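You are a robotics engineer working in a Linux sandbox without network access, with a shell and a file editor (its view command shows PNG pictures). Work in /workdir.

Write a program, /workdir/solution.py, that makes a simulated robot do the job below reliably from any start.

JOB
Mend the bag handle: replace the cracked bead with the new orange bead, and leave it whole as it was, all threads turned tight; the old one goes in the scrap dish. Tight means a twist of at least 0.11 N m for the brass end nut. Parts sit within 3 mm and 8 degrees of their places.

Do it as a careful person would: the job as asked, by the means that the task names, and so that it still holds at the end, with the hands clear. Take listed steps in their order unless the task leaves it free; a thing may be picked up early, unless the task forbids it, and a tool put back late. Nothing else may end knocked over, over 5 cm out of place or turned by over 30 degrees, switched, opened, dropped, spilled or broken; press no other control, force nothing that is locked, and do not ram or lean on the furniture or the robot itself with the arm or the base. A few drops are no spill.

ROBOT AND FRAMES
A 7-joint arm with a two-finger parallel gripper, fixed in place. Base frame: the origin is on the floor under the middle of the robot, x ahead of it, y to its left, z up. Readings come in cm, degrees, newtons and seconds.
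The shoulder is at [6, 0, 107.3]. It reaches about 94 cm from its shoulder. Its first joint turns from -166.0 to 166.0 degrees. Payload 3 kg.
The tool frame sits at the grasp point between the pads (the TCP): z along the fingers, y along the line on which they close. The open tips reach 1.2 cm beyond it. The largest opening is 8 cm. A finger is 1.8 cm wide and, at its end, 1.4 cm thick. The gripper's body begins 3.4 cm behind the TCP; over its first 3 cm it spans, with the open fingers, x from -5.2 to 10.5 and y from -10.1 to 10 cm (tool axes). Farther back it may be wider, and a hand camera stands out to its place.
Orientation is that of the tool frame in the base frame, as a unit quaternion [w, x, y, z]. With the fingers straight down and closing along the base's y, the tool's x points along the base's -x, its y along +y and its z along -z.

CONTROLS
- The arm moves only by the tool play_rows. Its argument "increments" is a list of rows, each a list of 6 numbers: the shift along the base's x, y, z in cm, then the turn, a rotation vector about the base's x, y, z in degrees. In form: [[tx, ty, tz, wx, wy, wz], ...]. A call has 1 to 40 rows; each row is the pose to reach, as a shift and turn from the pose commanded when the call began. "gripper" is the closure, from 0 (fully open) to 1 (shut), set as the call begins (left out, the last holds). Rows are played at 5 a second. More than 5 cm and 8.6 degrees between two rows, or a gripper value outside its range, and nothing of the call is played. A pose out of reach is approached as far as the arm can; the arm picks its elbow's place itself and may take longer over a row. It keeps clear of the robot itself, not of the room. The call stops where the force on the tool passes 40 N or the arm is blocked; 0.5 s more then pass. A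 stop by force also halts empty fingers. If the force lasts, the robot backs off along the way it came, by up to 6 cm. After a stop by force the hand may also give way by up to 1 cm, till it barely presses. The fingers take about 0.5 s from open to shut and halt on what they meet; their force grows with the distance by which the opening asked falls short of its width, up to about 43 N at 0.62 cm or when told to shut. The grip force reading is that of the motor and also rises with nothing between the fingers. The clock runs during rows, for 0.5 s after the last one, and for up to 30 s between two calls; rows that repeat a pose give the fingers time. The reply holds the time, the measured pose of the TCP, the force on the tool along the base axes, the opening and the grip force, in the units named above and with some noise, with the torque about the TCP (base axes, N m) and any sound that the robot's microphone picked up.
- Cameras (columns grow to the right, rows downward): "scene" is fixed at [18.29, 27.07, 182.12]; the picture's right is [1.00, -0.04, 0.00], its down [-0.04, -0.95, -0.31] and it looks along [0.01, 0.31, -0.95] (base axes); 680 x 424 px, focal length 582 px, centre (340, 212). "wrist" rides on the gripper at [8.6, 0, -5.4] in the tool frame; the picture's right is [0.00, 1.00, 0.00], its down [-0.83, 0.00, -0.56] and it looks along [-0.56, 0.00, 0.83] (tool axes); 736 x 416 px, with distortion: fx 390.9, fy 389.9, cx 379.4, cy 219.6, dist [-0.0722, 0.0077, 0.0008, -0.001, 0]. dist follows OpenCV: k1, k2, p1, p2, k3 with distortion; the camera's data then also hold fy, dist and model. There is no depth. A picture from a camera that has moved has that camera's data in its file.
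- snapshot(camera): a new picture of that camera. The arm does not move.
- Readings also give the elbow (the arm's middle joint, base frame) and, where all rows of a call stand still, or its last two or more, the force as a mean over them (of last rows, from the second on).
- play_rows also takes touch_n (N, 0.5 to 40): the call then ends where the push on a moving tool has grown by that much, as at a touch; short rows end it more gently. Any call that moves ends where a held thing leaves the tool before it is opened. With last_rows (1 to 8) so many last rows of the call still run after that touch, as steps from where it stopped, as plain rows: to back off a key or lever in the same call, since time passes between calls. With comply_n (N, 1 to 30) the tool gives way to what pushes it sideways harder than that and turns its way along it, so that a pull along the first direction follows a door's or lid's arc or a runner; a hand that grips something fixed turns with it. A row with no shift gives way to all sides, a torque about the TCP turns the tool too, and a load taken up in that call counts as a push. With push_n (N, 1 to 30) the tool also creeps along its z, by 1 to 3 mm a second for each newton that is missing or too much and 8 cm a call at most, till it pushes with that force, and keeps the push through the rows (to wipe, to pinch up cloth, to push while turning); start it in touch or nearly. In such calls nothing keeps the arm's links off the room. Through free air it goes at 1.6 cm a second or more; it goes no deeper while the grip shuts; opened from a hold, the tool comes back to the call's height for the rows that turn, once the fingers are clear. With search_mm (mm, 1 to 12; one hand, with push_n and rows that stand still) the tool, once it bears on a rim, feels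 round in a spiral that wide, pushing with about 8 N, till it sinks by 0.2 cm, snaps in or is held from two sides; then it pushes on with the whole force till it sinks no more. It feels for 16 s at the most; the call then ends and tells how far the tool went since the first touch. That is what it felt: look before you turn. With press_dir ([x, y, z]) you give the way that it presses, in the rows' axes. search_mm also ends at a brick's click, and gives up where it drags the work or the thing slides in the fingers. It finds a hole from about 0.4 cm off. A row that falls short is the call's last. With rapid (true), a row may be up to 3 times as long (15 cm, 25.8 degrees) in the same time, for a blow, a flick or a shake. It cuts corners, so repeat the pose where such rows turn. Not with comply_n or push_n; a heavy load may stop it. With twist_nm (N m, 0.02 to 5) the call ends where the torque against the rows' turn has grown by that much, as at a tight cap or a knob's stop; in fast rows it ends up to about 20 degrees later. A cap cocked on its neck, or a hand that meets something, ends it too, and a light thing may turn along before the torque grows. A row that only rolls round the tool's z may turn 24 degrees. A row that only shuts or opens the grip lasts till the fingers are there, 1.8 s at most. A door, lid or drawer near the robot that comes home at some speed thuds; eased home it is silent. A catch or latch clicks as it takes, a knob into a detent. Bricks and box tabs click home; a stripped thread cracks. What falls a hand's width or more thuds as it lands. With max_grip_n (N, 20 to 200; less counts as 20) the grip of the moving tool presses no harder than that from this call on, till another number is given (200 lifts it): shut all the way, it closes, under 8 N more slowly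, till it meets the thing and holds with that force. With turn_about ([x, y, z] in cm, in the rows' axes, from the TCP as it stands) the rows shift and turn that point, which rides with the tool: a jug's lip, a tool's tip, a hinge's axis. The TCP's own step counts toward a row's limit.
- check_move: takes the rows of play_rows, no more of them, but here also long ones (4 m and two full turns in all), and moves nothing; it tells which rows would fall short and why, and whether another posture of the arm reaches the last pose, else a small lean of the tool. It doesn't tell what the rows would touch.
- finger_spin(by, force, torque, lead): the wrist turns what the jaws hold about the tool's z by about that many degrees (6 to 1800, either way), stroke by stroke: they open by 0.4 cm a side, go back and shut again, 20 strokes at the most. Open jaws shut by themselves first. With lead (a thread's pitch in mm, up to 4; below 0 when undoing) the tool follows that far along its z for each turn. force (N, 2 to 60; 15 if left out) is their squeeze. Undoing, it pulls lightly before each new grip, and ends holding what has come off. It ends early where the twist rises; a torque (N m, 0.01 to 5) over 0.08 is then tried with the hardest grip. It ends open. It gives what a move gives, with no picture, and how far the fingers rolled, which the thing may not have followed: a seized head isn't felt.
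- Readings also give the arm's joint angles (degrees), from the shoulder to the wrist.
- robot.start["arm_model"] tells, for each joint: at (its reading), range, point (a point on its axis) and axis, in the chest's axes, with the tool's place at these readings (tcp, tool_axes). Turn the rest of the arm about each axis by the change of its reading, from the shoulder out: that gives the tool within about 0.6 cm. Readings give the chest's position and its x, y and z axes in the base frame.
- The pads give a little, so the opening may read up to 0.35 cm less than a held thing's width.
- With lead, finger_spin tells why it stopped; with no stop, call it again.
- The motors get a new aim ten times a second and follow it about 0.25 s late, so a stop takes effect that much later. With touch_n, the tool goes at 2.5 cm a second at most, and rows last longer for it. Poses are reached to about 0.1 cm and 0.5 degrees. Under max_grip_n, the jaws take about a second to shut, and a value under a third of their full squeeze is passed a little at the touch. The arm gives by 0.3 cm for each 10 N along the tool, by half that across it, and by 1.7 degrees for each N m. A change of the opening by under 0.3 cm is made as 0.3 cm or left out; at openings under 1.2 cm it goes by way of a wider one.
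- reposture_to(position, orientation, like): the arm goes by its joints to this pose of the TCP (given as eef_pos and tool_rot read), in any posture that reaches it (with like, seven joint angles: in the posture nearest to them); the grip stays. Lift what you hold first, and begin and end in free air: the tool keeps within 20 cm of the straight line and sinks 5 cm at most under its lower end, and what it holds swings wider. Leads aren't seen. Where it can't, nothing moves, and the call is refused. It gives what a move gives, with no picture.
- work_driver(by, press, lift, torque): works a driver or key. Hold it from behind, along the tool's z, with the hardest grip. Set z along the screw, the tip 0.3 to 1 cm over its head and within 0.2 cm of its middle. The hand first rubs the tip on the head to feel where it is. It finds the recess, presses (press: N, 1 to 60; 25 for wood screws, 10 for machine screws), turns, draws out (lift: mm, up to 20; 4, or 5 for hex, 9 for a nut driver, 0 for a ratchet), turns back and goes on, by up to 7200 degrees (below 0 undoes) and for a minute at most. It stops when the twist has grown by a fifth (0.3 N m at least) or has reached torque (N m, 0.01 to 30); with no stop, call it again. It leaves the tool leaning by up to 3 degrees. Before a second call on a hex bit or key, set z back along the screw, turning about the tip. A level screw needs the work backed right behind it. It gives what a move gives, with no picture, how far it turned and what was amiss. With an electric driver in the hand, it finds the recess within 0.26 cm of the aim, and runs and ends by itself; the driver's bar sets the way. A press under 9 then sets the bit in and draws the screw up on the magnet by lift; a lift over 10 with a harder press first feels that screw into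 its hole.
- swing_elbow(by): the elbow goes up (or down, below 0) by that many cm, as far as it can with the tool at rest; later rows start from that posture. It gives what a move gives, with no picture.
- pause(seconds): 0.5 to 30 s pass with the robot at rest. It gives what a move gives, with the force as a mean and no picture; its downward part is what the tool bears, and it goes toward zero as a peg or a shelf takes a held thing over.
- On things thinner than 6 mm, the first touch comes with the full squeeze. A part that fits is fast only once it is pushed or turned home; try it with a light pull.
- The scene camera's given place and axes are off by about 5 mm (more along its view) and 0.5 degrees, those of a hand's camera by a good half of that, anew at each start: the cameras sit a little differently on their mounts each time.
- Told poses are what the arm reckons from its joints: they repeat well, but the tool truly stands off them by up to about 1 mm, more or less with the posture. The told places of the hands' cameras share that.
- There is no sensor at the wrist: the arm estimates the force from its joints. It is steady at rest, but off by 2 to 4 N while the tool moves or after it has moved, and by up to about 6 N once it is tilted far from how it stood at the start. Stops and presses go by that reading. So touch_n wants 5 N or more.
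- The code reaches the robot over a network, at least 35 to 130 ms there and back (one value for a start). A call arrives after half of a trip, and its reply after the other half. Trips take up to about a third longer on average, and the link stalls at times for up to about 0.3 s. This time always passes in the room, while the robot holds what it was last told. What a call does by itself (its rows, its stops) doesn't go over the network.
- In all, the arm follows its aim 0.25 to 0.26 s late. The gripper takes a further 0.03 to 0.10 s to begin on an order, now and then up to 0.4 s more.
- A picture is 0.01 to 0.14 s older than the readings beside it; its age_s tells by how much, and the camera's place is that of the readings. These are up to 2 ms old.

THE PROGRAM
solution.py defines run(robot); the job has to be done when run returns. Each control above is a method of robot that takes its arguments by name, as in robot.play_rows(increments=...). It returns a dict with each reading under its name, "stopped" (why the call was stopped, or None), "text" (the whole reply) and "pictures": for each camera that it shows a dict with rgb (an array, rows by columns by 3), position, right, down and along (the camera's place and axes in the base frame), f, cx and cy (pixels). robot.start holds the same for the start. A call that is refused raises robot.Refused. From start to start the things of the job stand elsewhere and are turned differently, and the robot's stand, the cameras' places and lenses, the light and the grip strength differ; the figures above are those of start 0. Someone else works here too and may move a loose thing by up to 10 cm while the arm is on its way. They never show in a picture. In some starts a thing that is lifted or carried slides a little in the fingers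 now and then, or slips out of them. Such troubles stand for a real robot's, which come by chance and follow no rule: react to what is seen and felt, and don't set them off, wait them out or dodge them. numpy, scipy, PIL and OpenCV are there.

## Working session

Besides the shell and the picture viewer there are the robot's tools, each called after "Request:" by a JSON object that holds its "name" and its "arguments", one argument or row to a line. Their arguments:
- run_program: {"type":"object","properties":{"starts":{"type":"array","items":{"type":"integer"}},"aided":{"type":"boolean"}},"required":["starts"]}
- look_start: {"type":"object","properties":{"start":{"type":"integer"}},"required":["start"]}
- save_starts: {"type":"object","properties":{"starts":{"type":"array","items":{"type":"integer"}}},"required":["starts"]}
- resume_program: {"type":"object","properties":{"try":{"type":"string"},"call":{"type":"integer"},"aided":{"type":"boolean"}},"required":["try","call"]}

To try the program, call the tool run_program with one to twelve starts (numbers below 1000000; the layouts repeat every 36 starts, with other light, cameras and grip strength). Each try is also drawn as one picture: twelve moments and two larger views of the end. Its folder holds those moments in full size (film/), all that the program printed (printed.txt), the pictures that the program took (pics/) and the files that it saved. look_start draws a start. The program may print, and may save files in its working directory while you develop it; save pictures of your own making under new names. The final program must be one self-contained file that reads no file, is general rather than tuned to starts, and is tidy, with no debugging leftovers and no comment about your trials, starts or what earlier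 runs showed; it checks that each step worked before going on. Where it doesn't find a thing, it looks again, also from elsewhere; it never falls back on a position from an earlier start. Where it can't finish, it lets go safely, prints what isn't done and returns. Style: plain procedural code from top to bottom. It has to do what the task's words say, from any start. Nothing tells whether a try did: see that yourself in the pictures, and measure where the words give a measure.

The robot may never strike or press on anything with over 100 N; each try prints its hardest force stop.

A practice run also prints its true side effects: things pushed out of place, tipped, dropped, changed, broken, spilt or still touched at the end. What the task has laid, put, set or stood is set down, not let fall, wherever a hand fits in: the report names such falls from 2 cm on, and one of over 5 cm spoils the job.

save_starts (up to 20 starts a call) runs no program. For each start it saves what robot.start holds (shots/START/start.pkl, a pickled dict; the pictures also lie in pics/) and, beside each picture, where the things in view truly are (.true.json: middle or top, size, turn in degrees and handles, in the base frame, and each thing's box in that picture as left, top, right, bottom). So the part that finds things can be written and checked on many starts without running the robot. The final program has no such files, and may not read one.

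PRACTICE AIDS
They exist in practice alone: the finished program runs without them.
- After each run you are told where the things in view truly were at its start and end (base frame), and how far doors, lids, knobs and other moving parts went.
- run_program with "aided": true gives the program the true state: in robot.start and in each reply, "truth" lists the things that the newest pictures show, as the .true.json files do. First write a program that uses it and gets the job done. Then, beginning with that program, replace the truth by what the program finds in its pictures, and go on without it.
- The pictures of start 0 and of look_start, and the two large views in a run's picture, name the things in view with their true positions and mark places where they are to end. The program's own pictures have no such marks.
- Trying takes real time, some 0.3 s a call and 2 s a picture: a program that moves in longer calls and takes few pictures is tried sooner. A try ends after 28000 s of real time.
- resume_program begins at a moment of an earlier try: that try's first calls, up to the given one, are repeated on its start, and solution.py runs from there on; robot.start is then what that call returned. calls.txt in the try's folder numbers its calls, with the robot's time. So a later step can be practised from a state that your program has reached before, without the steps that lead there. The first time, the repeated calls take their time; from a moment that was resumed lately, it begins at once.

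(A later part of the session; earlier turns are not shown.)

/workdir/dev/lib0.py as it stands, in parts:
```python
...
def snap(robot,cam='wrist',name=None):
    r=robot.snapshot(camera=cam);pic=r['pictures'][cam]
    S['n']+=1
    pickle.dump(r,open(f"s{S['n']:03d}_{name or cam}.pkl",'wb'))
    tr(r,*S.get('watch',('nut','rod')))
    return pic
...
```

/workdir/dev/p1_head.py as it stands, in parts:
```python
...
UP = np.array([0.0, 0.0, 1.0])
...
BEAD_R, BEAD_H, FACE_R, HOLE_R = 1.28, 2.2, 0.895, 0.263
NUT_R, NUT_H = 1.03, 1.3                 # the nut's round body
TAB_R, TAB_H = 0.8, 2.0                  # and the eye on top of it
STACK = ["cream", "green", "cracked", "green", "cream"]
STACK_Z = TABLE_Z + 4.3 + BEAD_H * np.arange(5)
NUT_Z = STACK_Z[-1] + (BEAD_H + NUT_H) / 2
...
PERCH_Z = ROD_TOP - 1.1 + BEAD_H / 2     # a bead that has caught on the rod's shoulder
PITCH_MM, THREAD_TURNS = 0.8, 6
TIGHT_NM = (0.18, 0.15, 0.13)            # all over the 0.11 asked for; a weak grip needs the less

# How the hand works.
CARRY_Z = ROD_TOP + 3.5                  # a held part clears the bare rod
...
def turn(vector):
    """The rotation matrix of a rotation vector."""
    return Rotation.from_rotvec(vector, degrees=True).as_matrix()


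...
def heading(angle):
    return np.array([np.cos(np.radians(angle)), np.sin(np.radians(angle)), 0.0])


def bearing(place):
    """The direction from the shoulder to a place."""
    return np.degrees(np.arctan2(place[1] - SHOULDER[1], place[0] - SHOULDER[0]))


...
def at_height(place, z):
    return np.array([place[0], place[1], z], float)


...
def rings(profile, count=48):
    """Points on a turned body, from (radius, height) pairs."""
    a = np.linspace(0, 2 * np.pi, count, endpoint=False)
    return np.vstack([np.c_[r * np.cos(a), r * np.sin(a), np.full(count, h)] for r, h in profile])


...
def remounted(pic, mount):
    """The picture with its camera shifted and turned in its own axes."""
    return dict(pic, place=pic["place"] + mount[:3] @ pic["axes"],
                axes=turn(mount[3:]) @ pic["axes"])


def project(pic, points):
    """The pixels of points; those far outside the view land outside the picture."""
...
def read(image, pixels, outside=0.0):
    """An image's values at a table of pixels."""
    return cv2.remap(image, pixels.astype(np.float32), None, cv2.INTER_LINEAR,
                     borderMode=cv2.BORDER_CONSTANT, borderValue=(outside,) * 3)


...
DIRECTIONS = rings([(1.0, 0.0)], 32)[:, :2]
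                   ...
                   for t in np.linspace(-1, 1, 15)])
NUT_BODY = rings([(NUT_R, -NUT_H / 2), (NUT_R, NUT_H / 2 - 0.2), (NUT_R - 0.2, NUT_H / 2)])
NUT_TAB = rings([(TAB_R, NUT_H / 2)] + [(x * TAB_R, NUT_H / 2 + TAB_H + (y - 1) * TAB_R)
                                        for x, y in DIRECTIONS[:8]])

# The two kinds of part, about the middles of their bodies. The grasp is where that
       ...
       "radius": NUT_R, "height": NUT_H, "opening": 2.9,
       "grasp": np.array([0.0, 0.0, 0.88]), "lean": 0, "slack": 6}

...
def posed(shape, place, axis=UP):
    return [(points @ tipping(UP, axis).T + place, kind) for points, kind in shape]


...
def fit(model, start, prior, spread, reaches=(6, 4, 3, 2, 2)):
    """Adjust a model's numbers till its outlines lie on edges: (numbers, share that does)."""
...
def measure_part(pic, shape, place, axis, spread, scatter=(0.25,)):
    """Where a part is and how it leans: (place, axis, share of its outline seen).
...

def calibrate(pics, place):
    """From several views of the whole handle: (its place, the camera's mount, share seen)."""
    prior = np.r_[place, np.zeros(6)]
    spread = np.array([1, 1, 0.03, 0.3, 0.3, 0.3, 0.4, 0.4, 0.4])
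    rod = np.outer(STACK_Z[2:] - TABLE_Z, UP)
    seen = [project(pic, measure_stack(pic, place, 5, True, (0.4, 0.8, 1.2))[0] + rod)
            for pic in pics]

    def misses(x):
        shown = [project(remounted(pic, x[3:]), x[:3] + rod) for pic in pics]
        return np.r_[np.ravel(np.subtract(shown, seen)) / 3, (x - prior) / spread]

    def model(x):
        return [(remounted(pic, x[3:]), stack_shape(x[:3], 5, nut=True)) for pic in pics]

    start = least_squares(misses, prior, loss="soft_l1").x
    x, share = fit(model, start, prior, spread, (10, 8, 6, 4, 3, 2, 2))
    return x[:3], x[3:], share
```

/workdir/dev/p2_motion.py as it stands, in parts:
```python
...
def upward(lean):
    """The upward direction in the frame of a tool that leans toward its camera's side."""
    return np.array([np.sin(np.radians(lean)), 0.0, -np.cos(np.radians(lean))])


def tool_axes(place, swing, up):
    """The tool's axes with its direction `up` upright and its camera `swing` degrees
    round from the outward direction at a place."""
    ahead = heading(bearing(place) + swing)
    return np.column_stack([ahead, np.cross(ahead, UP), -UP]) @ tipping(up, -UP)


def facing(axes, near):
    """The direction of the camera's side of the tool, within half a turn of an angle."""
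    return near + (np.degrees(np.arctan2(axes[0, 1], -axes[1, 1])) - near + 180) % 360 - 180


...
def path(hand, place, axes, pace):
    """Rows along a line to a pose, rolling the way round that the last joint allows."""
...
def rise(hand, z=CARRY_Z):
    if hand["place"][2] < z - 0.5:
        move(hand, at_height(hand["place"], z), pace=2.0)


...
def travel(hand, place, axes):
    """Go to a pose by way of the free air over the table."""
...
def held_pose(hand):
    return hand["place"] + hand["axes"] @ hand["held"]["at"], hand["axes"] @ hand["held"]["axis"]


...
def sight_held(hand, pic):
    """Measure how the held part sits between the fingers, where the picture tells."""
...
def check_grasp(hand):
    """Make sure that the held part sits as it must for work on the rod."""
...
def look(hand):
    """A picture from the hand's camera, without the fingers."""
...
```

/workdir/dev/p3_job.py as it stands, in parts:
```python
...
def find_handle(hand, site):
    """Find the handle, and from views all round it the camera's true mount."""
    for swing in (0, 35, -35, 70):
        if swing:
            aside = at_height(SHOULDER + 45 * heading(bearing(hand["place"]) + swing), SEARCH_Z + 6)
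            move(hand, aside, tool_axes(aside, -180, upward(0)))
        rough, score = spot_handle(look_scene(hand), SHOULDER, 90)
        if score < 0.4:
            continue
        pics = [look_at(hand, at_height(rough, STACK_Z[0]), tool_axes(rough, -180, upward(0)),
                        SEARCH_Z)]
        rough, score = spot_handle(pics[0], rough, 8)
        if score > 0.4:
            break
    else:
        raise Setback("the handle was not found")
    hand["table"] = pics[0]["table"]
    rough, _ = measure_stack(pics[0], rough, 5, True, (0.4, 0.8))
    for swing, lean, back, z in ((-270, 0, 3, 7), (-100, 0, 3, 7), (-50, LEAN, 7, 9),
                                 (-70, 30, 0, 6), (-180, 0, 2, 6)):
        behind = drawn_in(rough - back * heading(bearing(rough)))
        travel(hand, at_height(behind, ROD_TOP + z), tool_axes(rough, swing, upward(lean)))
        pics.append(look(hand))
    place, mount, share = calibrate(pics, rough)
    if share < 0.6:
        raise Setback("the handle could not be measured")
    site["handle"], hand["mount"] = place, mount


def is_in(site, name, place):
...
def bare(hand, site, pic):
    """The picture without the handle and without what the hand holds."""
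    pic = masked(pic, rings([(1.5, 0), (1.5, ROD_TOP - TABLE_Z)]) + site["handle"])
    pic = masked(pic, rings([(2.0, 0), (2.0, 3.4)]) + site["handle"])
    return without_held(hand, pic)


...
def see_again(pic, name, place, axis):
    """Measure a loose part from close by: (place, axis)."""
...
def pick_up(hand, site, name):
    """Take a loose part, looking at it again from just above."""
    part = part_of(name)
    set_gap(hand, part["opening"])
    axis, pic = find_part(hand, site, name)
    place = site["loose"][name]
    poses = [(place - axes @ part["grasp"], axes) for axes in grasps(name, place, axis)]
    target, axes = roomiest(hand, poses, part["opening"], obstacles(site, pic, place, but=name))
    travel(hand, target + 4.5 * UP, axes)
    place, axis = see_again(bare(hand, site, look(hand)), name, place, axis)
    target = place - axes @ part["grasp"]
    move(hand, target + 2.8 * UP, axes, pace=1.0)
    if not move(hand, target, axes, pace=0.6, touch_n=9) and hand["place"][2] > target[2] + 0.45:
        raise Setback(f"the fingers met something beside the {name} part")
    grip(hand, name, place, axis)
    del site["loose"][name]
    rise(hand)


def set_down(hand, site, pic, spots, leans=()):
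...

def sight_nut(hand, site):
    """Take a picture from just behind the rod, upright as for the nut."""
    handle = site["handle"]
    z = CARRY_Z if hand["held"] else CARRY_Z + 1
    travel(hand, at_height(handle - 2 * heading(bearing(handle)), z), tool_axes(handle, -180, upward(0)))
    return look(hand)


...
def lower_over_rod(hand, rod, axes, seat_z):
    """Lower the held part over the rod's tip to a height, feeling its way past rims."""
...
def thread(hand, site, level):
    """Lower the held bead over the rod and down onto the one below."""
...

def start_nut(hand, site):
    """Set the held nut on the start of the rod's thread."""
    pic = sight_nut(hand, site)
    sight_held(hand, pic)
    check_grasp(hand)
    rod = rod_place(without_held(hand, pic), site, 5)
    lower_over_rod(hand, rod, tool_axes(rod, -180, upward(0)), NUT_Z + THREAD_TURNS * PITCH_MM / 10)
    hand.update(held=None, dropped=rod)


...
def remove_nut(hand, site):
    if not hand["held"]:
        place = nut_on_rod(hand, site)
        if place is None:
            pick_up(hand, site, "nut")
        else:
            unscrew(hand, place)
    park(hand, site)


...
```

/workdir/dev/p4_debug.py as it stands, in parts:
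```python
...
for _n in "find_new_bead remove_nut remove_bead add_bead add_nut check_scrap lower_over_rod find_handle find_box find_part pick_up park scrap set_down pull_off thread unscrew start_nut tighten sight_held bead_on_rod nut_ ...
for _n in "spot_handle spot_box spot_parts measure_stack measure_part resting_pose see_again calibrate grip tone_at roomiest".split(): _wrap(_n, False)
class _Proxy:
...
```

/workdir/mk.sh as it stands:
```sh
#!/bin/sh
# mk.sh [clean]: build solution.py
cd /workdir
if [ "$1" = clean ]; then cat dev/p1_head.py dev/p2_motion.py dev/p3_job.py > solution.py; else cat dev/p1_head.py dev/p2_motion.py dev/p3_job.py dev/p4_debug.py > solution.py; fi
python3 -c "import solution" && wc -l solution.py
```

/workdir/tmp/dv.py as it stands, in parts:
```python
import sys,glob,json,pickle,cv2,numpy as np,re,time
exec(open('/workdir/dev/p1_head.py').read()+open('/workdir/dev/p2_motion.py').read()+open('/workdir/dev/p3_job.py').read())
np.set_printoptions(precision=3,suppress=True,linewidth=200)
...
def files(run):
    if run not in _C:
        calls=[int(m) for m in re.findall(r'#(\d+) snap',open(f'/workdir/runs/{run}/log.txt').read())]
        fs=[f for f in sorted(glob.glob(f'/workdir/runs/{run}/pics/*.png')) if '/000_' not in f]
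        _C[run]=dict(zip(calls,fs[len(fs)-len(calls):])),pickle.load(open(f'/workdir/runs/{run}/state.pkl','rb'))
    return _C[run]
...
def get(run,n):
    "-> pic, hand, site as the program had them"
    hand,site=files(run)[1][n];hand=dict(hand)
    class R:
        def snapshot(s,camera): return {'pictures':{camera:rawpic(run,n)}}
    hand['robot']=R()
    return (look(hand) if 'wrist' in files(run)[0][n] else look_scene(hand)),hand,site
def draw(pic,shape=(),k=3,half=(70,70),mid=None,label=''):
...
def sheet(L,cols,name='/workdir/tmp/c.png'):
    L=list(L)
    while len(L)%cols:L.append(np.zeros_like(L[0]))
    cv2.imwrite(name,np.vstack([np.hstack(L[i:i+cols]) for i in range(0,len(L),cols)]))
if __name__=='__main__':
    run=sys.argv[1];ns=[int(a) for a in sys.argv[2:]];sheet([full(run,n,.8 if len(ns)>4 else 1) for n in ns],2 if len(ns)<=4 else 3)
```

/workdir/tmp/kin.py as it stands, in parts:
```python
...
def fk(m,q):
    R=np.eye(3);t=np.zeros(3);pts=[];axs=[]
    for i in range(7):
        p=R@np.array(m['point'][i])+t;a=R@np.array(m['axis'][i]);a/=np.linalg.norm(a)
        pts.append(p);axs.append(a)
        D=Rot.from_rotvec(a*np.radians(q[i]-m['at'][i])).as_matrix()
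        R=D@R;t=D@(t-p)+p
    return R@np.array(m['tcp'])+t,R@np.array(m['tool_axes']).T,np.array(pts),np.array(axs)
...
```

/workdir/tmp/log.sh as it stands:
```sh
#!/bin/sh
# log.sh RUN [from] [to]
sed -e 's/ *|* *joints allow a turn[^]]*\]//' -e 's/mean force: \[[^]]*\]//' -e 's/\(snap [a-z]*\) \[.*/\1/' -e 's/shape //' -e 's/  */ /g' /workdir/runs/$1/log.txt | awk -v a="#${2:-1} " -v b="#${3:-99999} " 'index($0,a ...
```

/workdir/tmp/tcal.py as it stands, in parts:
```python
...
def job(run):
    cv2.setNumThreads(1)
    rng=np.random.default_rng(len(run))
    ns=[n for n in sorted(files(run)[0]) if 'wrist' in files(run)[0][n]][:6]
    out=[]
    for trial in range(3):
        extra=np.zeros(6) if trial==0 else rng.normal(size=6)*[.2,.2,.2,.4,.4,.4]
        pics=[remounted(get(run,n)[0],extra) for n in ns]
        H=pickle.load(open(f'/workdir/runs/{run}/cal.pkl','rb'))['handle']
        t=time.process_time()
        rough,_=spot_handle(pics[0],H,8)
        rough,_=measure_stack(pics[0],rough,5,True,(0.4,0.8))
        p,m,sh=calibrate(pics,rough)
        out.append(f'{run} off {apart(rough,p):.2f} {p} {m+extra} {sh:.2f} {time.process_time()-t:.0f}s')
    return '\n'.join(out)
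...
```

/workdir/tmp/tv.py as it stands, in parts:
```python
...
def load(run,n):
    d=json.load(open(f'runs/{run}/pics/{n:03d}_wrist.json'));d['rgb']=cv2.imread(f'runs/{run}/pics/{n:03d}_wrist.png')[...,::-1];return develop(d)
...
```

View /workdir/tmp/c.png

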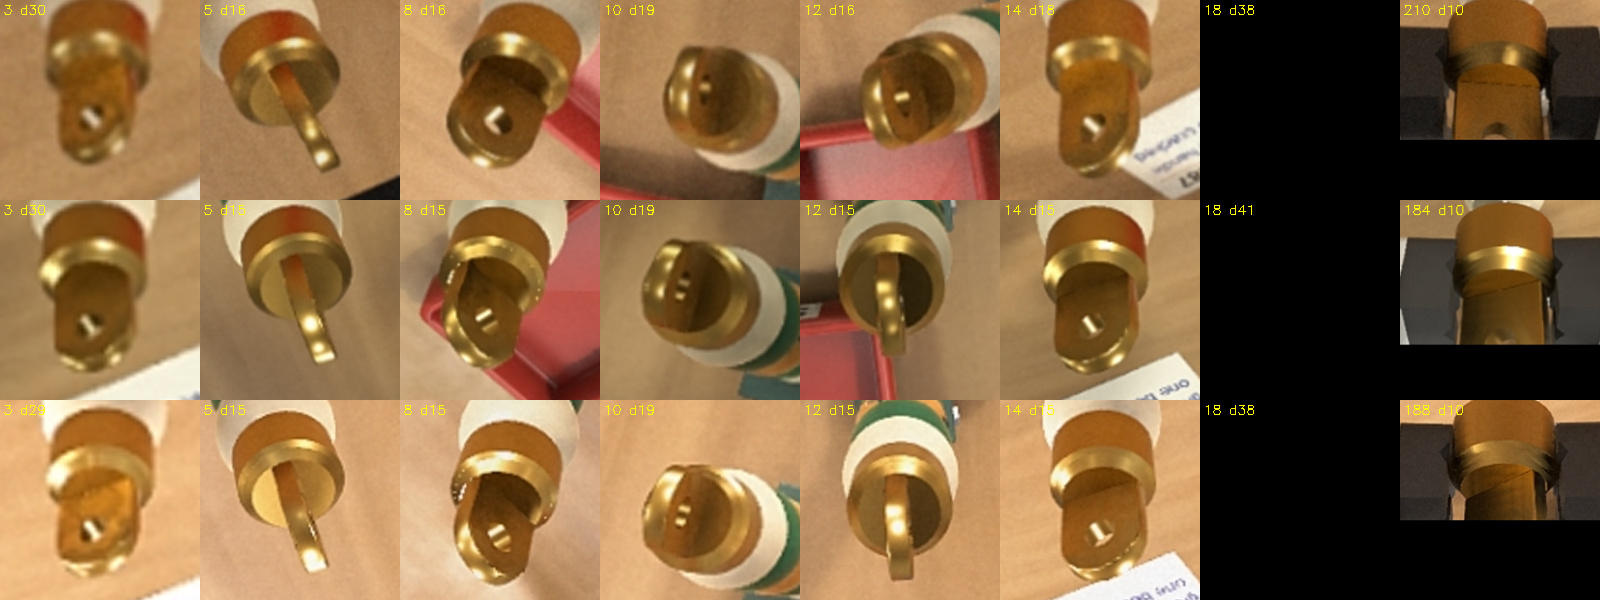

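```bash
cd /workdir && cat > tmp/eye1.py <<'E'
import sys; sys.path.insert(0,'/workdir/tmp')
from dv import *
from multiprocessing import Pool
def eye_pts(R=.8,T=.15,H=2.0):
    arc=[(x*R,NUT_H/2+H+(y-1)*R) for x,y in DIRECTIONS[:17]]+[(-R,NUT_H/2),(R,NUT_H/2)]
    return np.array([(x,y,z) for x,z in arc for y in (-T,T)])
EYE=eye_pts()
def eye_dir(pics,place,axis=UP):
    def model(x): return [(pic,posed([(EYE@turn(UP*x[0]).T,'solid')],place,axis)) for pic in pics]
    x,s=max((fit(model,[a],[a],[15],(3,2,2)) for a in range(0,180,12)),key=lambda f:f[1])
    return x[0],s,model(x)
def job(run):
    cv2.setNumThreads(1)
    log=open(f'/workdir/runs/{run}/log.txt').read()
    F=files(run)[0]; ns=[n for n in sorted(F) if 'wrist' in F[n]]
    cal=pickle.load(open(f'/workdir/runs/{run}/cal.pkl','rb'))
    def tr(n):
        m=re.search(r'#%d snap.*brass(\[[^\]]*\])/(\d+)/([-\d.]+)'%n,log); return (np.array(eval(m.group(1))),float(m.group(3))) if m else (np.zeros(3),0)
    out=[];ims=[]
    def rec(tag,pics,place,axis,yaw):
        a,s,v=eye_dir(pics,place,axis); e=(a-yaw+90)%180-90
        out.append('%s %.0f/%.2f'%(tag,e,s)); d=np.linalg.norm(place-pics[-1]['place']);k=d/391*35
        ims.append(cv2.resize(draw(pics[-1],v[-1][1],k,(70/k,70/k),project(pics[-1],place+.8*UP),out[-1]),(140,140)))
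    pics=[remounted(get(run,n)[0],cal['mount']) for n in ns[:6]]
    rec('cal',pics,at_height(cal['handle'],NUT_Z),UP,tr(ns[1])[1])
    held=[n for n in ns if (files(run)[1][n][0]['held'] or {}).get('name')=='nut']
    for n in (held[0],held[-1]):
        pic,hand,site=get(run,n); sight_held(hand,pic); rec('held',[pic],*held_pose(hand),tr(n)[1])
    i=ns.index(held[-1]); n2,n1=ns[i-1],ns[i-2]
    p1,h,site=get(run,n1);p2,h,site=get(run,n2); place,_=see_again(p2,'nut',site['loose']['nut'],UP)
    rec('hover',[p2],place,UP,tr(n2)[1]); rec('both',[p1,p2],place,UP,tr(n2)[1])
    return run,out,ims
if __name__=='__main__':
    runs=[os.path.basename(r) for a in sys.argv[1:] for r in sorted(glob.glob('/workdir/runs/'+a))] if (os:=__import__('os')) else 0
    with Pool(2) as P: R=P.map(job,runs)
    for r in R: print(r[0],r[1])
    sheet([i for r in R for i in r[2]],10)
E
time python3 tmp/eye1.py '027*'
```

```text
027_start14 ['cal 3/0.53', 'held 1/0.53', 'held 22/0.44', 'hover -2/0.61', 'both -2/0.59']
027_start18 ['cal 4/0.51', 'held 5/0.49', 'held -1/0.56', 'hover -3/0.52', 'both -3/0.55']
027_start19 ['cal -4/0.50', 'held 27/0.45', 'held 36/0.50', 'hover 4/0.59', 'both 15/0.56']
027_start22 ['cal -1/0.49', 'held -0/0.53', 'held 17/0.46', 'hover 12/0.45', 'both 12/0.46']
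027_start28 ['cal 2/0.52', 'held -13/0.54', 'held -59/0.50', 'hover -7/0.54', 'both -3/0.55']
027_start33 ['cal 0/0.37', 'held -59/0.62', 'held -57/0.45', 'hover -29/0.37', 'both -3/0.41']
027_start35 ['cal 2/0.46', 'held -59/0.45', 'held 1/0.48', 'hover 5/0.54', 'both 5/0.53']
027_start5 ['cal 2/0.54', 'held 25/0.37', 'held 22/0.37', 'hover -3/0.49', 'both -2/0.48']
real	0m4.609s
user	0m7.980s
sys	0m0.404s
```

View /workdir/tmp/c.png

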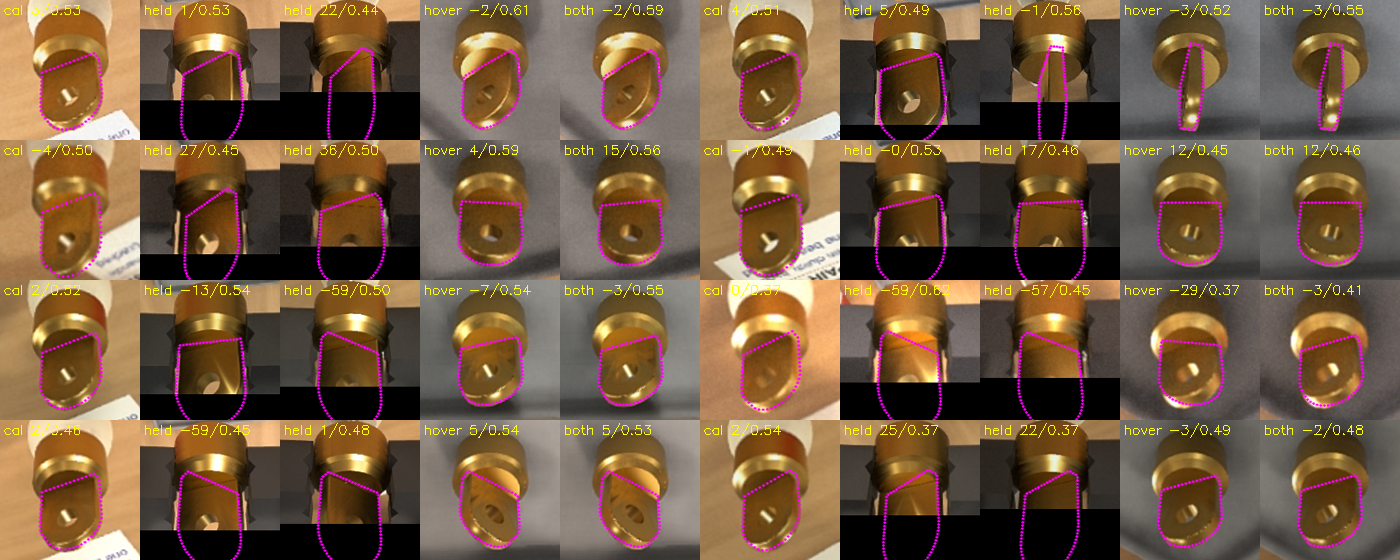

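```bash
cd /workdir && cat > tmp/eye2.py <<'E'
import sys; sys.path.insert(0,'/workdir/tmp')
from dv import *
import os
from kin import *
for r in sorted(glob.glob('/workdir/runs/027*')):
    run=os.path.basename(r); log=open(r+'/log.txt').read()
    print(run); 
    for l in log.split('\n'):
        if 'finger ' in l: print('   ',re.sub(r'\s+',' ',l)[:40], re.search(r'q \[.*',l).group(0)[:150])
    break
E
python3 tmp/eye2.py; W=200 tmp/log.sh 027_start19 28 50 | grep -v "^ *=" | head -40; grep -n finger_spin runs/027_start19/calls.txt | head -3; cat tmp/kin.py | head -30
```

```text
027_start14
     #30 finger {'by': -1800.0, 'force': 15, q [  31   52   48   83  -42   64 -189]  fingers rolled: -930.0 | strokes: 6
     #32 finger {'by': -1800.0, 'force': 15, q [  34   48   42   84  -36   61 -182]  fingers rolled: -890.0 | strokes: 6
     #34 finger {'by': -1060.0, 'force': 15, q [  38   45   37   85  -31   59 -183] STOP it has come off its thread and is still held fingers rolled: -600.0 | strokes: 6
     #195 finger {'by': 1800.0, 'force': 15, q [ 71  40  -7  85   6  56 117]  fingers rolled: 1020.0 | strokes: 7
     #197 finger {'by': 1500.0, 'force': 15, q [ 66  40  -1  86   2  54 110]  fingers rolled: 1070.0 | strokes: 7
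     #199 finger {'by': 430.0, 'force': 15,  q [ 54  41  14  85 -11  55  28] STOP the twist at the wrist rose to the torque asked for fingers rolled: 85.0 | strokes: 3
     #202 finger {'by': 120.0, 'force': 15,  q [ 54  41  14  85 -11  56  30] STOP the twist at the wrist rose to the torque asked for fingers rolled: 2.0 | strokes: 2
 #28 play_r 2 {'gripper': 0.575} t49 [49.36 63.19 93.59] F [-1.6 0. -0.2] gap 3.43 q [ 47 50 14 64 -12 67 5] 
 #29 play_r 4 t51 [50.52 64.86 93.62] F [-1. -0.5 -0.8] gap 3.43 q [ 49 57 13 51 -12 73 4] 
 #30 play_r 4 t52 [50.6 64.94 91.35] F [ 1. 0.2 -0.9] gap 3.43 q [ 49 58 13 52 -12 71 4] 
 #31 play_r 4 t54 [50.54 64.91 89.76] F [0.4 0.9 1.2] gap 3.43 q [ 48 58 13 54 -12 68 4] 
 #32 finger {'by': -1800.0, 'force': 15, 'lead': -0.8} t116 [50.61 64.95 90.06] F [0.7 0. 0.3] gap 3.18 q [ 38 64 35 51 -32 73 -189] fingers rolled: -920.0 | strokes: 6
 #33 swing_ {'by': 20} t117 [50.6 64.95 90.08] F [-1.1 -0.8 -0.5] gap 3.18 q [ 41 62 28 52 -26 72 -191] out of reach, approached as far as the arm can: row 1
 #34 finger {'by': -1800.0, 'force': 15, 'lead': -0.8} t188 [50.62 64.91 90.35] F [-0.2 1.1 0. ] gap 3.11 q [ 40 63 32 51 -30 73 -190] fingers rolled: -900.0 | strokes: 6
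 #35 swing_ {'by': 20} t189 [50.65 64.9 90.38] F [-0.7 0.1 -0.1] gap 3.11 q [ 44 60 22 52 -20 71 -193] out of reach, approached as far as the arm can: row 1
 #36 finger {'by': -1060.0, 'force': 15, 'lead': -0.8} t218 [50.56 64.93 90.98] F [1.5 0.8 0. ] gap 1.89 q [ 42 61 28 51 -26 73 -191] STOP it has come off its thread and is still held fingers rolled: 
 #37 play_r 3 {'gripper': 1.0, 'max_grip_n': 25} t219 [50.55 64.93 90.95] F [ 1.4 0.9 -0.3] gap 1.85 q [ 42 61 28 51 -26 73 -191] 
 held [0. 0.01 1.1 ] axis lean -0.4 side 0.5
 #38 play_r 4 t220 [50.59 64.95 92.64] F [-0.2 0.5 -1.4] gap 1.85 q [ 42 60 28 50 -26 75 -191] 
 #39 swing_ {'by': 20} t222 [50.63 64.94 92.65] F [-0.4 1.6 1.1] gap 1.85 q [ 46 59 20 51 -18 73 -194] out of reach, approached as far as the arm can: row 1
 > park 
 > find_box tray 
 #40 play_r 3 t223 [47.26 60.12 92.64] F [-1.2 1.2 0.5] gap 1.85 q [ 41 43 20 79 -16 61 -192] 
 #41 play_r 14 t226 [30.51 53.54 94.61] F [ 0.2 0.4 -0.3] gap 1.85 q [ 54 16 12 117 -4 47 -86] 
 #42 snap wrist orang[18.0,58.5,75.6]/0/0.0 brass[30.4,53.6,94.4]/0/-93.0
 > sight_held 
 held [-0.04 0.03 1.08] axis lean -0.2 side 0.3
 > set_down [[27.44 59.85 74. ], [27.44 55.05 74. ]] 
 #43 check every row is in reach
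 #44 play_r 16 t231 [27.45 59.88 92.62] F [0.1 0.5 0.1] gap 1.85 q [ 75 25 -5 107 3 49 29] 
 #45 play_r 15 {'touch_n': 12} t237 [27.43 59.81 79.02] F [ 0.7 -0.3 -0.4] gap 1.85 q [ 74 39 -3 107 3 34 28] 
 #46 play_r 6 {'touch_n': 8} t239 [27.46 59.8 76.34] F [0.1 0.4 0.3] gap 1.85 q [ 73 42 -3 106 4 32 28] STOP stopped in row 6: the force on the tool changed by as much as was asked 
 #47 play_r 2 {'gripper': 0.6375} t240 [27.47 59.8 76.34] F [0. 0.5 0.1] gap 2.87 q [ 73 42 -3 106 4 32 28] 
 #48 play_r 6 t242 [27.44 59.77 80.76] F [-0.1 1. 0.8] gap 2.87 q [ 73 37 -3 108 3 36 28] 
#49 play_r 7 t244 [27.43 59.7 92.57] F [-0.6 0.7 -0.4] gap 2.87 q [ 73 24 -3 108 1 48 29] 
> remove_bead cream 4 
 > bead_on_rod 4 
 #50 play_r 18 t248 [39.9 60.95 92.59] F [ 1.1 -1.9 0.3] gap 2.87 q [ 67 39 2 84 -35 67 -63] 
32:32 116.4 s finger_spin
34:34 187.6 s finger_spin
36:36 217.9 s finger_spin
import pickle,numpy as np
from scipy.spatial.transform import Rotation as Rot
def fk(m,q):
    R=np.eye(3);t=np.zeros(3);pts=[];axs=[]
    for i in range(7):
        p=R@np.array(m['point'][i])+t;a=R@np.array(m['axis'][i]);a/=np.linalg.norm(a)
        pts.append(p);axs.append(a)
        D=Rot.from_rotvec(a*np.radians(q[i]-m['at'][i])).as_matrix()
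        R=D@R;t=D@(t-p)+p
    return R@np.array(m['tcp'])+t,R@np.array(m['tool_axes']).T,np.array(pts),np.array(axs)
if __name__=='__main__':
    for s in (0,1,5):
        d=pickle.load(open(f'shots/{s}/start.pkl','rb'));m=d['arm_model']
        p,R,P,A=fk(m,[0]*7);np.set_printoptions(precision=2,suppress=True);print(p,R,P,A,m['range'],sep='\n')
```

```bash
cd /workdir && cat > tmp/eye2.py <<'E'
import sys; sys.path.insert(0,'/workdir/tmp')
from dv import *
import os
from kin import *
m=pickle.load(open('/workdir/shots/0/start.pkl','rb'))['arm_model']
def yaw(l): 
    q=[float(x) for x in re.search(r'q \[([^\]]*)\]',l).group(1).split()]; return facing(fk(m,q)[1],0)
for r in sorted(glob.glob('/workdir/runs/027*'))+['/workdir/runs/025_start29','/workdir/runs/024_start29','/workdir/runs/024_start5','/workdir/runs/025_start5']:
    run=os.path.basename(r); L=open(r+'/log.txt').read().split('\n')
    y0=None;rolled=0;off=None;last=None
    for l in L:
        mm=re.search(r'snap.*brass\[[^\]]*\]/\d+/([-\d.]+)',l)
        if mm and y0 is None: y0=float(mm.group(1))
        if mm and off is not None:
            ycome=float(mm.group(1))-(yaw(last)-off)
            print(run,'rolled',rolled,'true turn mod360 %.0f'%((ycome-y0)%360),'diff %.0f'%((ycome-y0+rolled+180)%360-180));break
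        if 'fingers rolled' in l: rolled+=float(re.search(r'fingers rolled: ([-\d.]+)',l).group(1))
        if 'come off' in l: off=yaw(l)
        if ' q [' in l: last=l
E
python3 tmp/eye2.py
```

```text
027_start14 rolled -2420.0 true turn mod360 214 diff -46
027_start18 rolled -2200.0 true turn mod360 36 diff -4
027_start19 rolled -2180.0 true turn mod360 8 diff -12
027_start22 rolled -2170.0 true turn mod360 5 diff -5
027_start28 rolled -2200.0 true turn mod360 38 diff -2
027_start33 rolled -2350.0 true turn mod360 180 diff -10
027_start35 rolled -2200.0 true turn mod360 41 diff 1
027_start5 rolled -2190.0 true turn mod360 15 diff -15
025_start29 rolled -2218.0 true turn mod360 51 diff -7
024_start29 rolled -2293.0 true turn mod360 96 diff -37
024_start5 rolled -2190.0 true turn mod360 16 diff -14
025_start5 rolled -2190.0 true turn mod360 17 diff -13
```

```bash
cd /workdir && cat > tmp/eye3.py <<'E'
import sys,os; sys.path.insert(0,'/workdir/tmp')
from dv import *
def eye_pts(R=.8,T=.15,top=2.65,foot=.65,r2=None):
    r2=R if r2 is None else r2
    arc=[(x*R,top+(y-1)*r2) for x,y in DIRECTIONS[:17]]+[(-R,foot),(R,foot)]
    return np.array([(x,y,z) for x,z in arc for y in (-T,T)])
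for r in sorted(glob.glob('/workdir/runs/027*')):
    run=os.path.basename(r);log=open(r+'/log.txt').read()
    F=files(run)[0]; ns=[n for n in sorted(F) if 'wrist' in F[n]]
    cal=pickle.load(open(f'/workdir/runs/{run}/cal.pkl','rb'))
    yaw=float(re.search(r'brass(\[[^\]]*\])/(\d+)/([-\d.]+)',log).group(3))
    pics=[remounted(get(run,n)[0],cal['mount']) for n in ns[1:6]]
    P=at_height(cal['handle'],NUT_Z)
    def model(x): return [(pic,posed([(eye_pts(*x[1:6])@turn(UP*x[0]).T,'solid')],P)) for pic in pics]
    x0=[yaw,.8,.15,2.65,.75,.8]
    x,s=fit(model,x0,x0,[5,.1,.1,.2,.2,.2],(3,3,2,2,2))
    print(run,x-[yaw,0,0,0,0,0],round(s,2))
sheet([draw(p,sh,6,(35,35)) for p,sh in model(x)],5)
E
python3 tmp/eye3.py
```

```text
027_start14 [0.682 0.786 0.184 2.687 0.843 0.753] 0.75
027_start18 [0.319 0.781 0.186 2.701 0.801 0.779] 0.71
027_start19 [-0.189  0.781  0.179  2.707  0.823  0.805] 0.69
027_start22 [0.338 0.787 0.183 2.729 0.868 0.788] 0.7
027_start28 [0.284 0.786 0.183 2.695 0.835 0.853] 0.68
027_start33 [1.835 0.774 0.194 2.704 0.844 0.75 ] 0.59
027_start35 [-1.208  0.776  0.196  2.704  0.887  0.735] 0.75
027_start5 [-0.155  0.788  0.186  2.708  0.84   0.843] 0.67
```

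View /workdir/tmp/c.png

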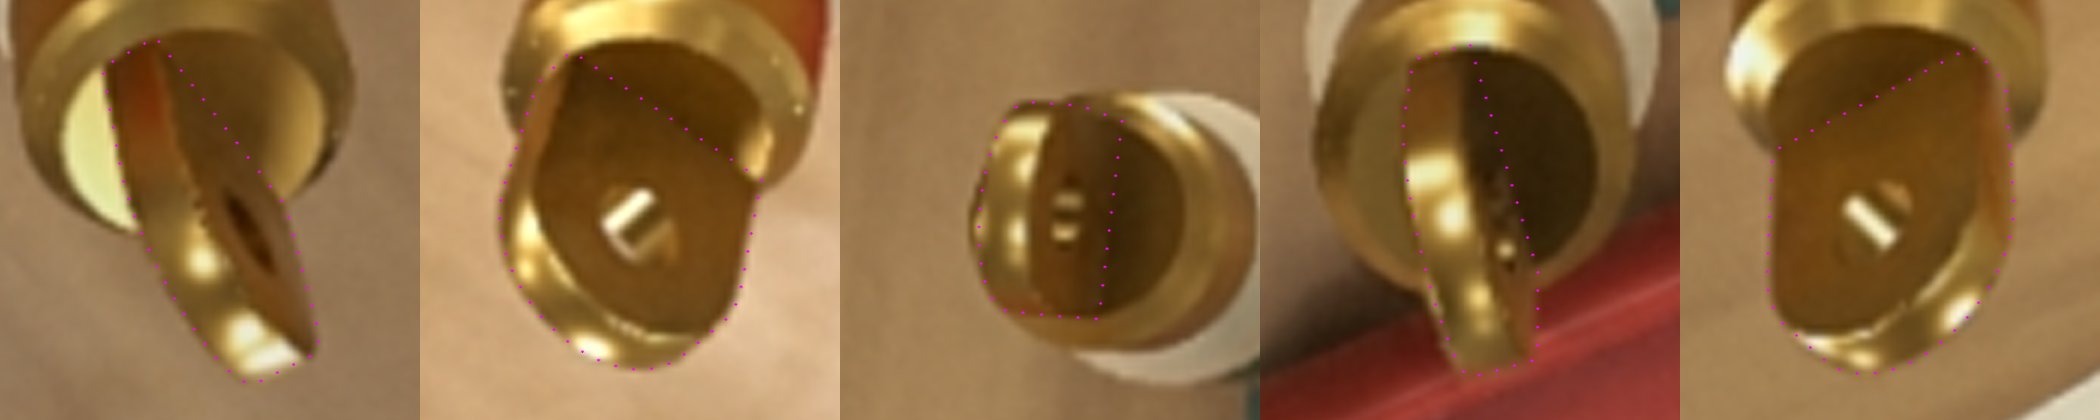

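```bash
cd /workdir && cat > tmp/eye4.py <<'E'
import sys,os; sys.path.insert(0,'/workdir/tmp')
from dv import *
def eye_pts(R=.78,T=.185,top=2.70,foot=.83):
    arc=[(x*R,top+(y-1)*R) for x,y in DIRECTIONS[:17]]+[(-R,foot),(R,foot)]
    return np.array([(x,y,z) for x,z in arc for y in (-T,T)])
for r in sorted(glob.glob('/workdir/runs/027*')):
    run=os.path.basename(r);log=open(r+'/log.txt').read()
    F=files(run)[0]; ns=[n for n in sorted(F) if 'wrist' in F[n]]
    cal=pickle.load(open(f'/workdir/runs/{run}/cal.pkl','rb'))
    yaw=float(re.search(r'brass(\[[^\]]*\])/(\d+)/([-\d.]+)',log).group(3))
    pics=[remounted(get(run,n)[0],cal['mount']) for n in ns[1:6]]
    P=at_height(cal['handle'],NUT_Z)
    def model(x): return [(pic,posed([(eye_pts()@turn(UP*yaw).T,'solid'),(rings([(x[3],x[4])]),'rim'),(rings([(x[0],x[1]),(x[0],x[2]),(x[3],x[4])]),'solid')],P)) for pic in pics]
    x0=[1.03,-.65,.55,.8,.83]
    x,s=fit(model,x0,x0,[.1,.1,.2,.1,.1],(3,3,2,2,2))
    print(run,x,round(s,2))
sheet([draw(p,sh,4,(45,45)) for p,sh in model(x)],5)
E
python3 tmp/eye4.py
```

```text
027_start14 [ 1.039 -0.601  0.533  0.797  0.819] 0.85
027_start18 [ 1.045 -0.586  0.529  0.797  0.829] 0.84
027_start19 [ 1.034 -0.578  0.534  0.794  0.843] 0.81
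027_start22 [ 1.041 -0.558  0.565  0.793  0.86 ] 0.83
027_start28 [ 1.038 -0.594  0.539  0.794  0.825] 0.81
027_start33 [ 1.03  -0.555  0.555  0.771  0.838] 0.72
027_start35 [ 1.04  -0.577  0.545  0.791  0.839] 0.84
027_start5 [ 1.041 -0.583  0.538  0.79   0.827] 0.82
```

View /workdir/tmp/c.png

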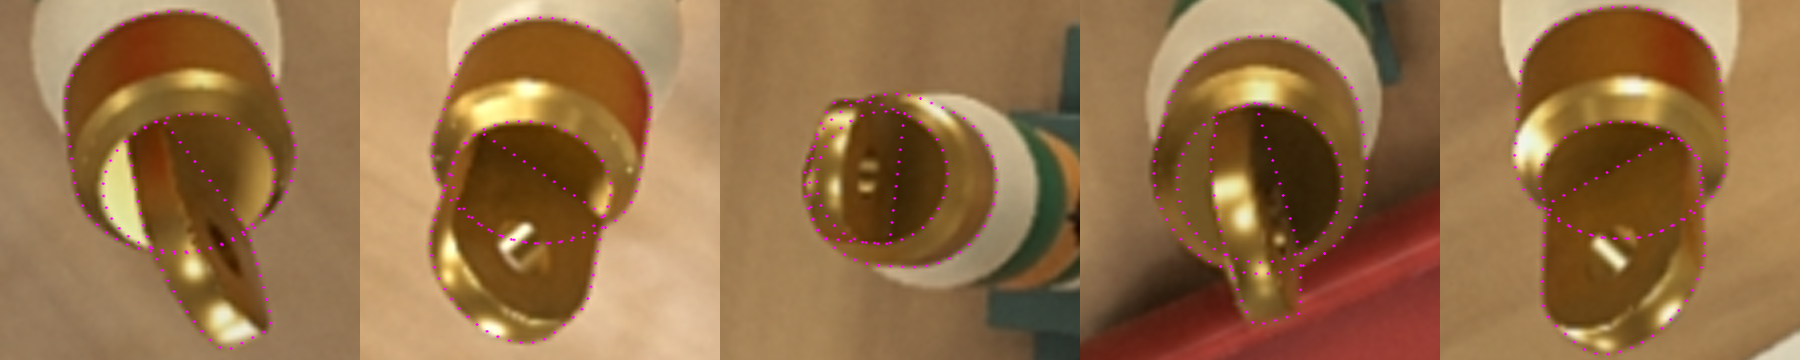

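```bash
cd /workdir && python3 - <<'E'
p='/workdir/dev/p1_head.py'; s=open(p).read()
def rep(a,b):
    global s
    assert s.count(a)==1,(s.count(a),a)
    s=s.replace(a,b)
open('/workdir/dev/p1_v3.py','w').write(s)
rep('''NUT_R, NUT_H = 1.03, 1.3                 # the nut's round body
TAB_R, TAB_H = 0.8, 2.0                  # and the eye on top of it
''','''NUT_R, NUT_H = 1.04, 1.4                 # the nut's round body
EYE_R, EYE_H, EYE_T = 0.79, 1.9, 0.37    # and the flat eye on top of it
''')
rep('''NUT_BODY = rings([(NUT_R, -NUT_H / 2), (NUT_R, NUT_H / 2 - 0.2), (NUT_R - 0.2, NUT_H / 2)])
NUT_TAB = rings([(TAB_R, NUT_H / 2)] + [(x * TAB_R, NUT_H / 2 + TAB_H + (y - 1) * TAB_R)
                                        for x, y in DIRECTIONS[:8]])
''','''NUT_BODY = rings([(NUT_R, -NUT_H / 2), (NUT_R, NUT_H / 2 - 0.28), (EYE_R, NUT_H / 2)])
NUT_FACE = rings([(EYE_R, NUT_H / 2)])
EYE_PROFILE = [(EYE_R, NUT_H / 2)] + [(x * EYE_R, NUT_H / 2 + EYE_H + (y - 1) * EYE_R)
                                      for x, y in DIRECTIONS[:9]]
EYE = np.array([(side * x, y, z) for x, z in EYE_PROFILE for side in (-1, 1)
                for y in (-EYE_T / 2, EYE_T / 2)])
EYE_SWEEP = rings(EYE_PROFILE)           # all that the eye may cover, however it is turned
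''')
s=s.replace('NUT_TAB','EYE_SWEEP')
rep("np.array([0.0, 0.0, 0.88])","np.array([0.0, 0.0, 0.83])")
rep('''def calibrate(pics, place):''','''def measure_eye(pics, place):
    """The direction of an upright nut's eye, give or take half a turn."""
    def share(angle):
        shape = [(EYE @ turn(UP * angle).T, "solid"), (NUT_FACE, "rim"), (NUT_BODY, "solid")]
        return sum(measure_part(pic, shape, place, UP, (0.1, 0.03, 0.1), ())[2] for pic in pics)

    angles = max(range(0, 180, 10), key=share) + np.arange(-12, 13, 3)
    shares = np.array([share(angle) for angle in angles])
    return np.average(angles, weights=(shares / shares.max()) ** 30)


def calibrate(pics, place):''')
open(p,'w').write(s)
p='/workdir/dev/p3_job.py'; s=open(p).read()
s=s.replace('TAB_H','EYE_H'); open(p,'w').write(s)
E
cat > tmp/eye1.py <<'E'
import sys,os; sys.path.insert(0,'/workdir/tmp')
from dv import *
from multiprocessing import Pool
def job(run):
    cv2.setNumThreads(1)
    log=open(f'/workdir/runs/{run}/log.txt').read()
    F=files(run)[0]; ns=[n for n in sorted(F) if 'wrist' in F[n]]
    cal=pickle.load(open(f'/workdir/runs/{run}/cal.pkl','rb'))
    def tr(n):
        m=re.search(r'#%d snap.*brass(\[[^\]]*\])/(\d+)/([-\d.]+)'%n,log); return (np.array(eval(m.group(1))),float(m.group(3))) if m else (np.zeros(3),0)
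    out=[]
    def rec(tag,pics,place,yaw):
        t=time.process_time();a=measure_eye(pics,place); e=(a-yaw+90)%180-90
        v=(place-pics[-1]['place']); face=abs((np.degrees(np.arctan2(v[1],v[0]))-yaw+90)%180-90)
        out.append('%s %+.0f(v%.0f)'%(tag,e,face))
    pics=[remounted(get(run,n)[0],cal['mount']) for n in ns[:6]]
    rec('cal',pics,at_height(cal['handle'],NUT_Z),tr(ns[1])[1])
    held=[n for n in ns if (files(run)[1][n][0]['held'] or {}).get('name')=='nut']
    for n in (held[0],held[-1]):
        pic,hand,site=get(run,n); sight_held(hand,pic); rec('held',[pic],held_pose(hand)[0],tr(n)[1])
    i=ns.index(held[-1]); n2,n1=ns[i-1],ns[i-2]
    p1,h,site=get(run,n1);p2,h,site=get(run,n2); place,_=see_again(p2,'nut',at_height(site['loose']['nut'],75.2),UP)
    rec('hover',[p2],place,tr(n2)[1]); rec('over',[p1],place,tr(n2)[1]); rec('both',[p1,p2],place,tr(n2)[1])
    return run,out
if __name__=='__main__':
    runs=[os.path.basename(r) for a in sys.argv[1:] for r in sorted(glob.glob('/workdir/runs/'+a))]
    with Pool(2) as P: R=P.map(job,runs)
    for r in R: print(r[0],*r[1],sep='\t')
E
time python3 tmp/eye1.py '027*' 025_start29
```

```text
027_start14	cal +1(v67)	held +1(v52)	held -66(v52)	hover +0(v52)	over +4(v57)	both -0(v52)
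027_start18	cal -0(v64)	held +4(v70)	held +1(v11)	hover +5(v9)	over -1(v45)	both -0(v9)
027_start19	cal -1(v56)	held -6(v68)	held +2(v82)	hover -1(v83)	over +6(v47)	both +1(v83)
027_start22	cal -0(v64)	held -0(v67)	held -6(v78)	hover -1(v79)	over -5(v53)	both -3(v79)
027_start28	cal +1(v65)	held -4(v67)	held -1(v68)	hover -0(v67)	over -32(v18)	both -0(v67)
027_start33	cal +2(v57)	held +5(v69)	held +0(v68)	hover +2(v68)	over -57(v42)	both +2(v68)
027_start35	cal -1(v67)	held -4(v67)	held -1(v53)	hover -0(v53)	over +2(v80)	both -1(v53)
027_start5	cal -1(v55)	held -2(v65)	held -1(v65)	hover +0(v66)	over +7(v52)	both +3(v66)
025_start29	cal +1(v60)	held -3(v44)	held +1(v44)	hover +1(v44)	over -62(v30)	both -1(v44)
real	0m30.034s
user	0m52.876s
sys	0m0.341s
```

```bash
cd /workdir && python3 - <<'E'
p='/workdir/dev/p3_job.py'; s=open(p).read()
def rep(a,b):
    global s
    assert s.count(a)==1,(s.count(a),a)
    s=s.replace(a,b)
rep('''    site["handle"], hand["mount"] = place, mount
''','''    site["handle"], hand["mount"] = place, mount
    site["eye"] = measure_eye([remounted(pic, mount) for pic in pics[1:]], at_height(place, NUT_Z))
''')
rep('''    """Take a loose part, looking at it again from just above."""''','''    """Take a loose part, looking at it again from just above: (both pictures, its place)."""''')
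rep('''    place, axis = see_again(bare(hand, site, look(hand)), name, place, axis)
''','''    close = bare(hand, site, look(hand))
    place, axis = see_again(close, name, place, axis)
''')
rep('''    del site["loose"][name]
    rise(hand)
''','''    del site["loose"][name]
    rise(hand)
    return [pic, close], place
''')
rep('''def sight_nut(hand, site):
    """Take a picture from just behind the rod, upright as for the nut."""
    handle = site["handle"]
    z = CARRY_Z if hand["held"] else CARRY_Z + 1
    travel(hand, at_height(handle - 2 * heading(bearing(handle)), z), tool_axes(handle, -180, upward(0)))
    return look(hand)
''','''def sight_nut(hand, site, swing=-180):
    """Take a picture from just beside the rod, upright as for the nut."""
    handle = site["handle"]
    beside = handle + 2 * heading(bearing(handle) + swing)
    travel(hand, at_height(beside, CARRY_Z if hand["held"] else CARRY_Z + 1),
           tool_axes(handle, swing, upward(0)))
    return look(hand)
''')
rep('''def start_nut(hand, site):
    """Set the held nut on the start of the rod's thread."""
    pic = sight_nut(hand, site)
''','''def start_nut(hand, site, eye):
    """Set the held nut on the start of the thread, turned so that its eye will end as it was."""
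    roll = site["eye"] + TIGHTENING_TURN - eye
    swing = -270 + (facing(hand["axes"], 0) + roll - bearing(site["handle"]) + 90) % 180
    pic = sight_nut(hand, site, swing)
''')
rep('''    lower_over_rod(hand, rod, tool_axes(rod, -180, upward(0)), NUT_Z + THREAD_TURNS * PITCH_MM / 10)
''','''    lower_over_rod(hand, rod, tool_axes(rod, swing, upward(0)), NUT_Z + THREAD_TURNS * PITCH_MM / 10)
''')
rep('''        pick_up(hand, site, "nut")
        check_grasp(hand)
        start_nut(hand, site)
''','''        pics, place = pick_up(hand, site, "nut")
        check_grasp(hand)
        start_nut(hand, site, measure_eye(pics, place))
''')
open(p,'w').write(s)
p='/workdir/dev/p1_head.py'; s=open(p).read()
rep('''PITCH_MM, THREAD_TURNS = 0.8, 6
''','''PITCH_MM, THREAD_TURNS = 0.8, 6
TIGHTENING_TURN = 31                     # what the nut takes beyond those turns to come tight
''')
open(p,'w').write(s)
p='/workdir/dev/p4_debug.py'; s=open(p).read()
rep("resting_pose see_again","resting_pose measure_eye see_again")
open(p,'w').write(s)
E
./mk.sh; python3 tmp/tl.py nut 026_start13 026_start16 026_start17 026_start18 027_start5 027_start14 027_start19 027_start22 027_start28 027_start33 027_start35 027_start18
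```

```text
1288 solution.py
nut upright 17 wrong 0 nospot 0 shares [0.71 0.75 0.82 0.9 ]
nut lying 18 wrong 1 nospot 0 shares [0.51 0.56 0.75 0.93]
cream upright 14 wrong 0 nospot 0 shares [0.58 0.73 0.84 0.93]
cream lying 13 wrong 0 nospot 0 shares [0.8  0.86 0.92 0.95]
green upright 12 wrong 0 nospot 0 shares [0.54 0.62 0.7  0.87]
green lying 19 wrong 0 nospot 0 shares [0.64 0.69 0.83 0.91]
cracked upright 10 wrong 0 nospot 0 shares [0.72 0.79 0.84 0.93]
cracked lying 18 wrong 0 nospot 0 shares [0.55 0.62 0.79 0.9 ]
orange upright 15 wrong 0 nospot 0 shares [0.57 0.7  0.79 0.94]
orange lying 16 wrong 0 nospot 0 shares [0.74 0.81 0.85 0.91]
```

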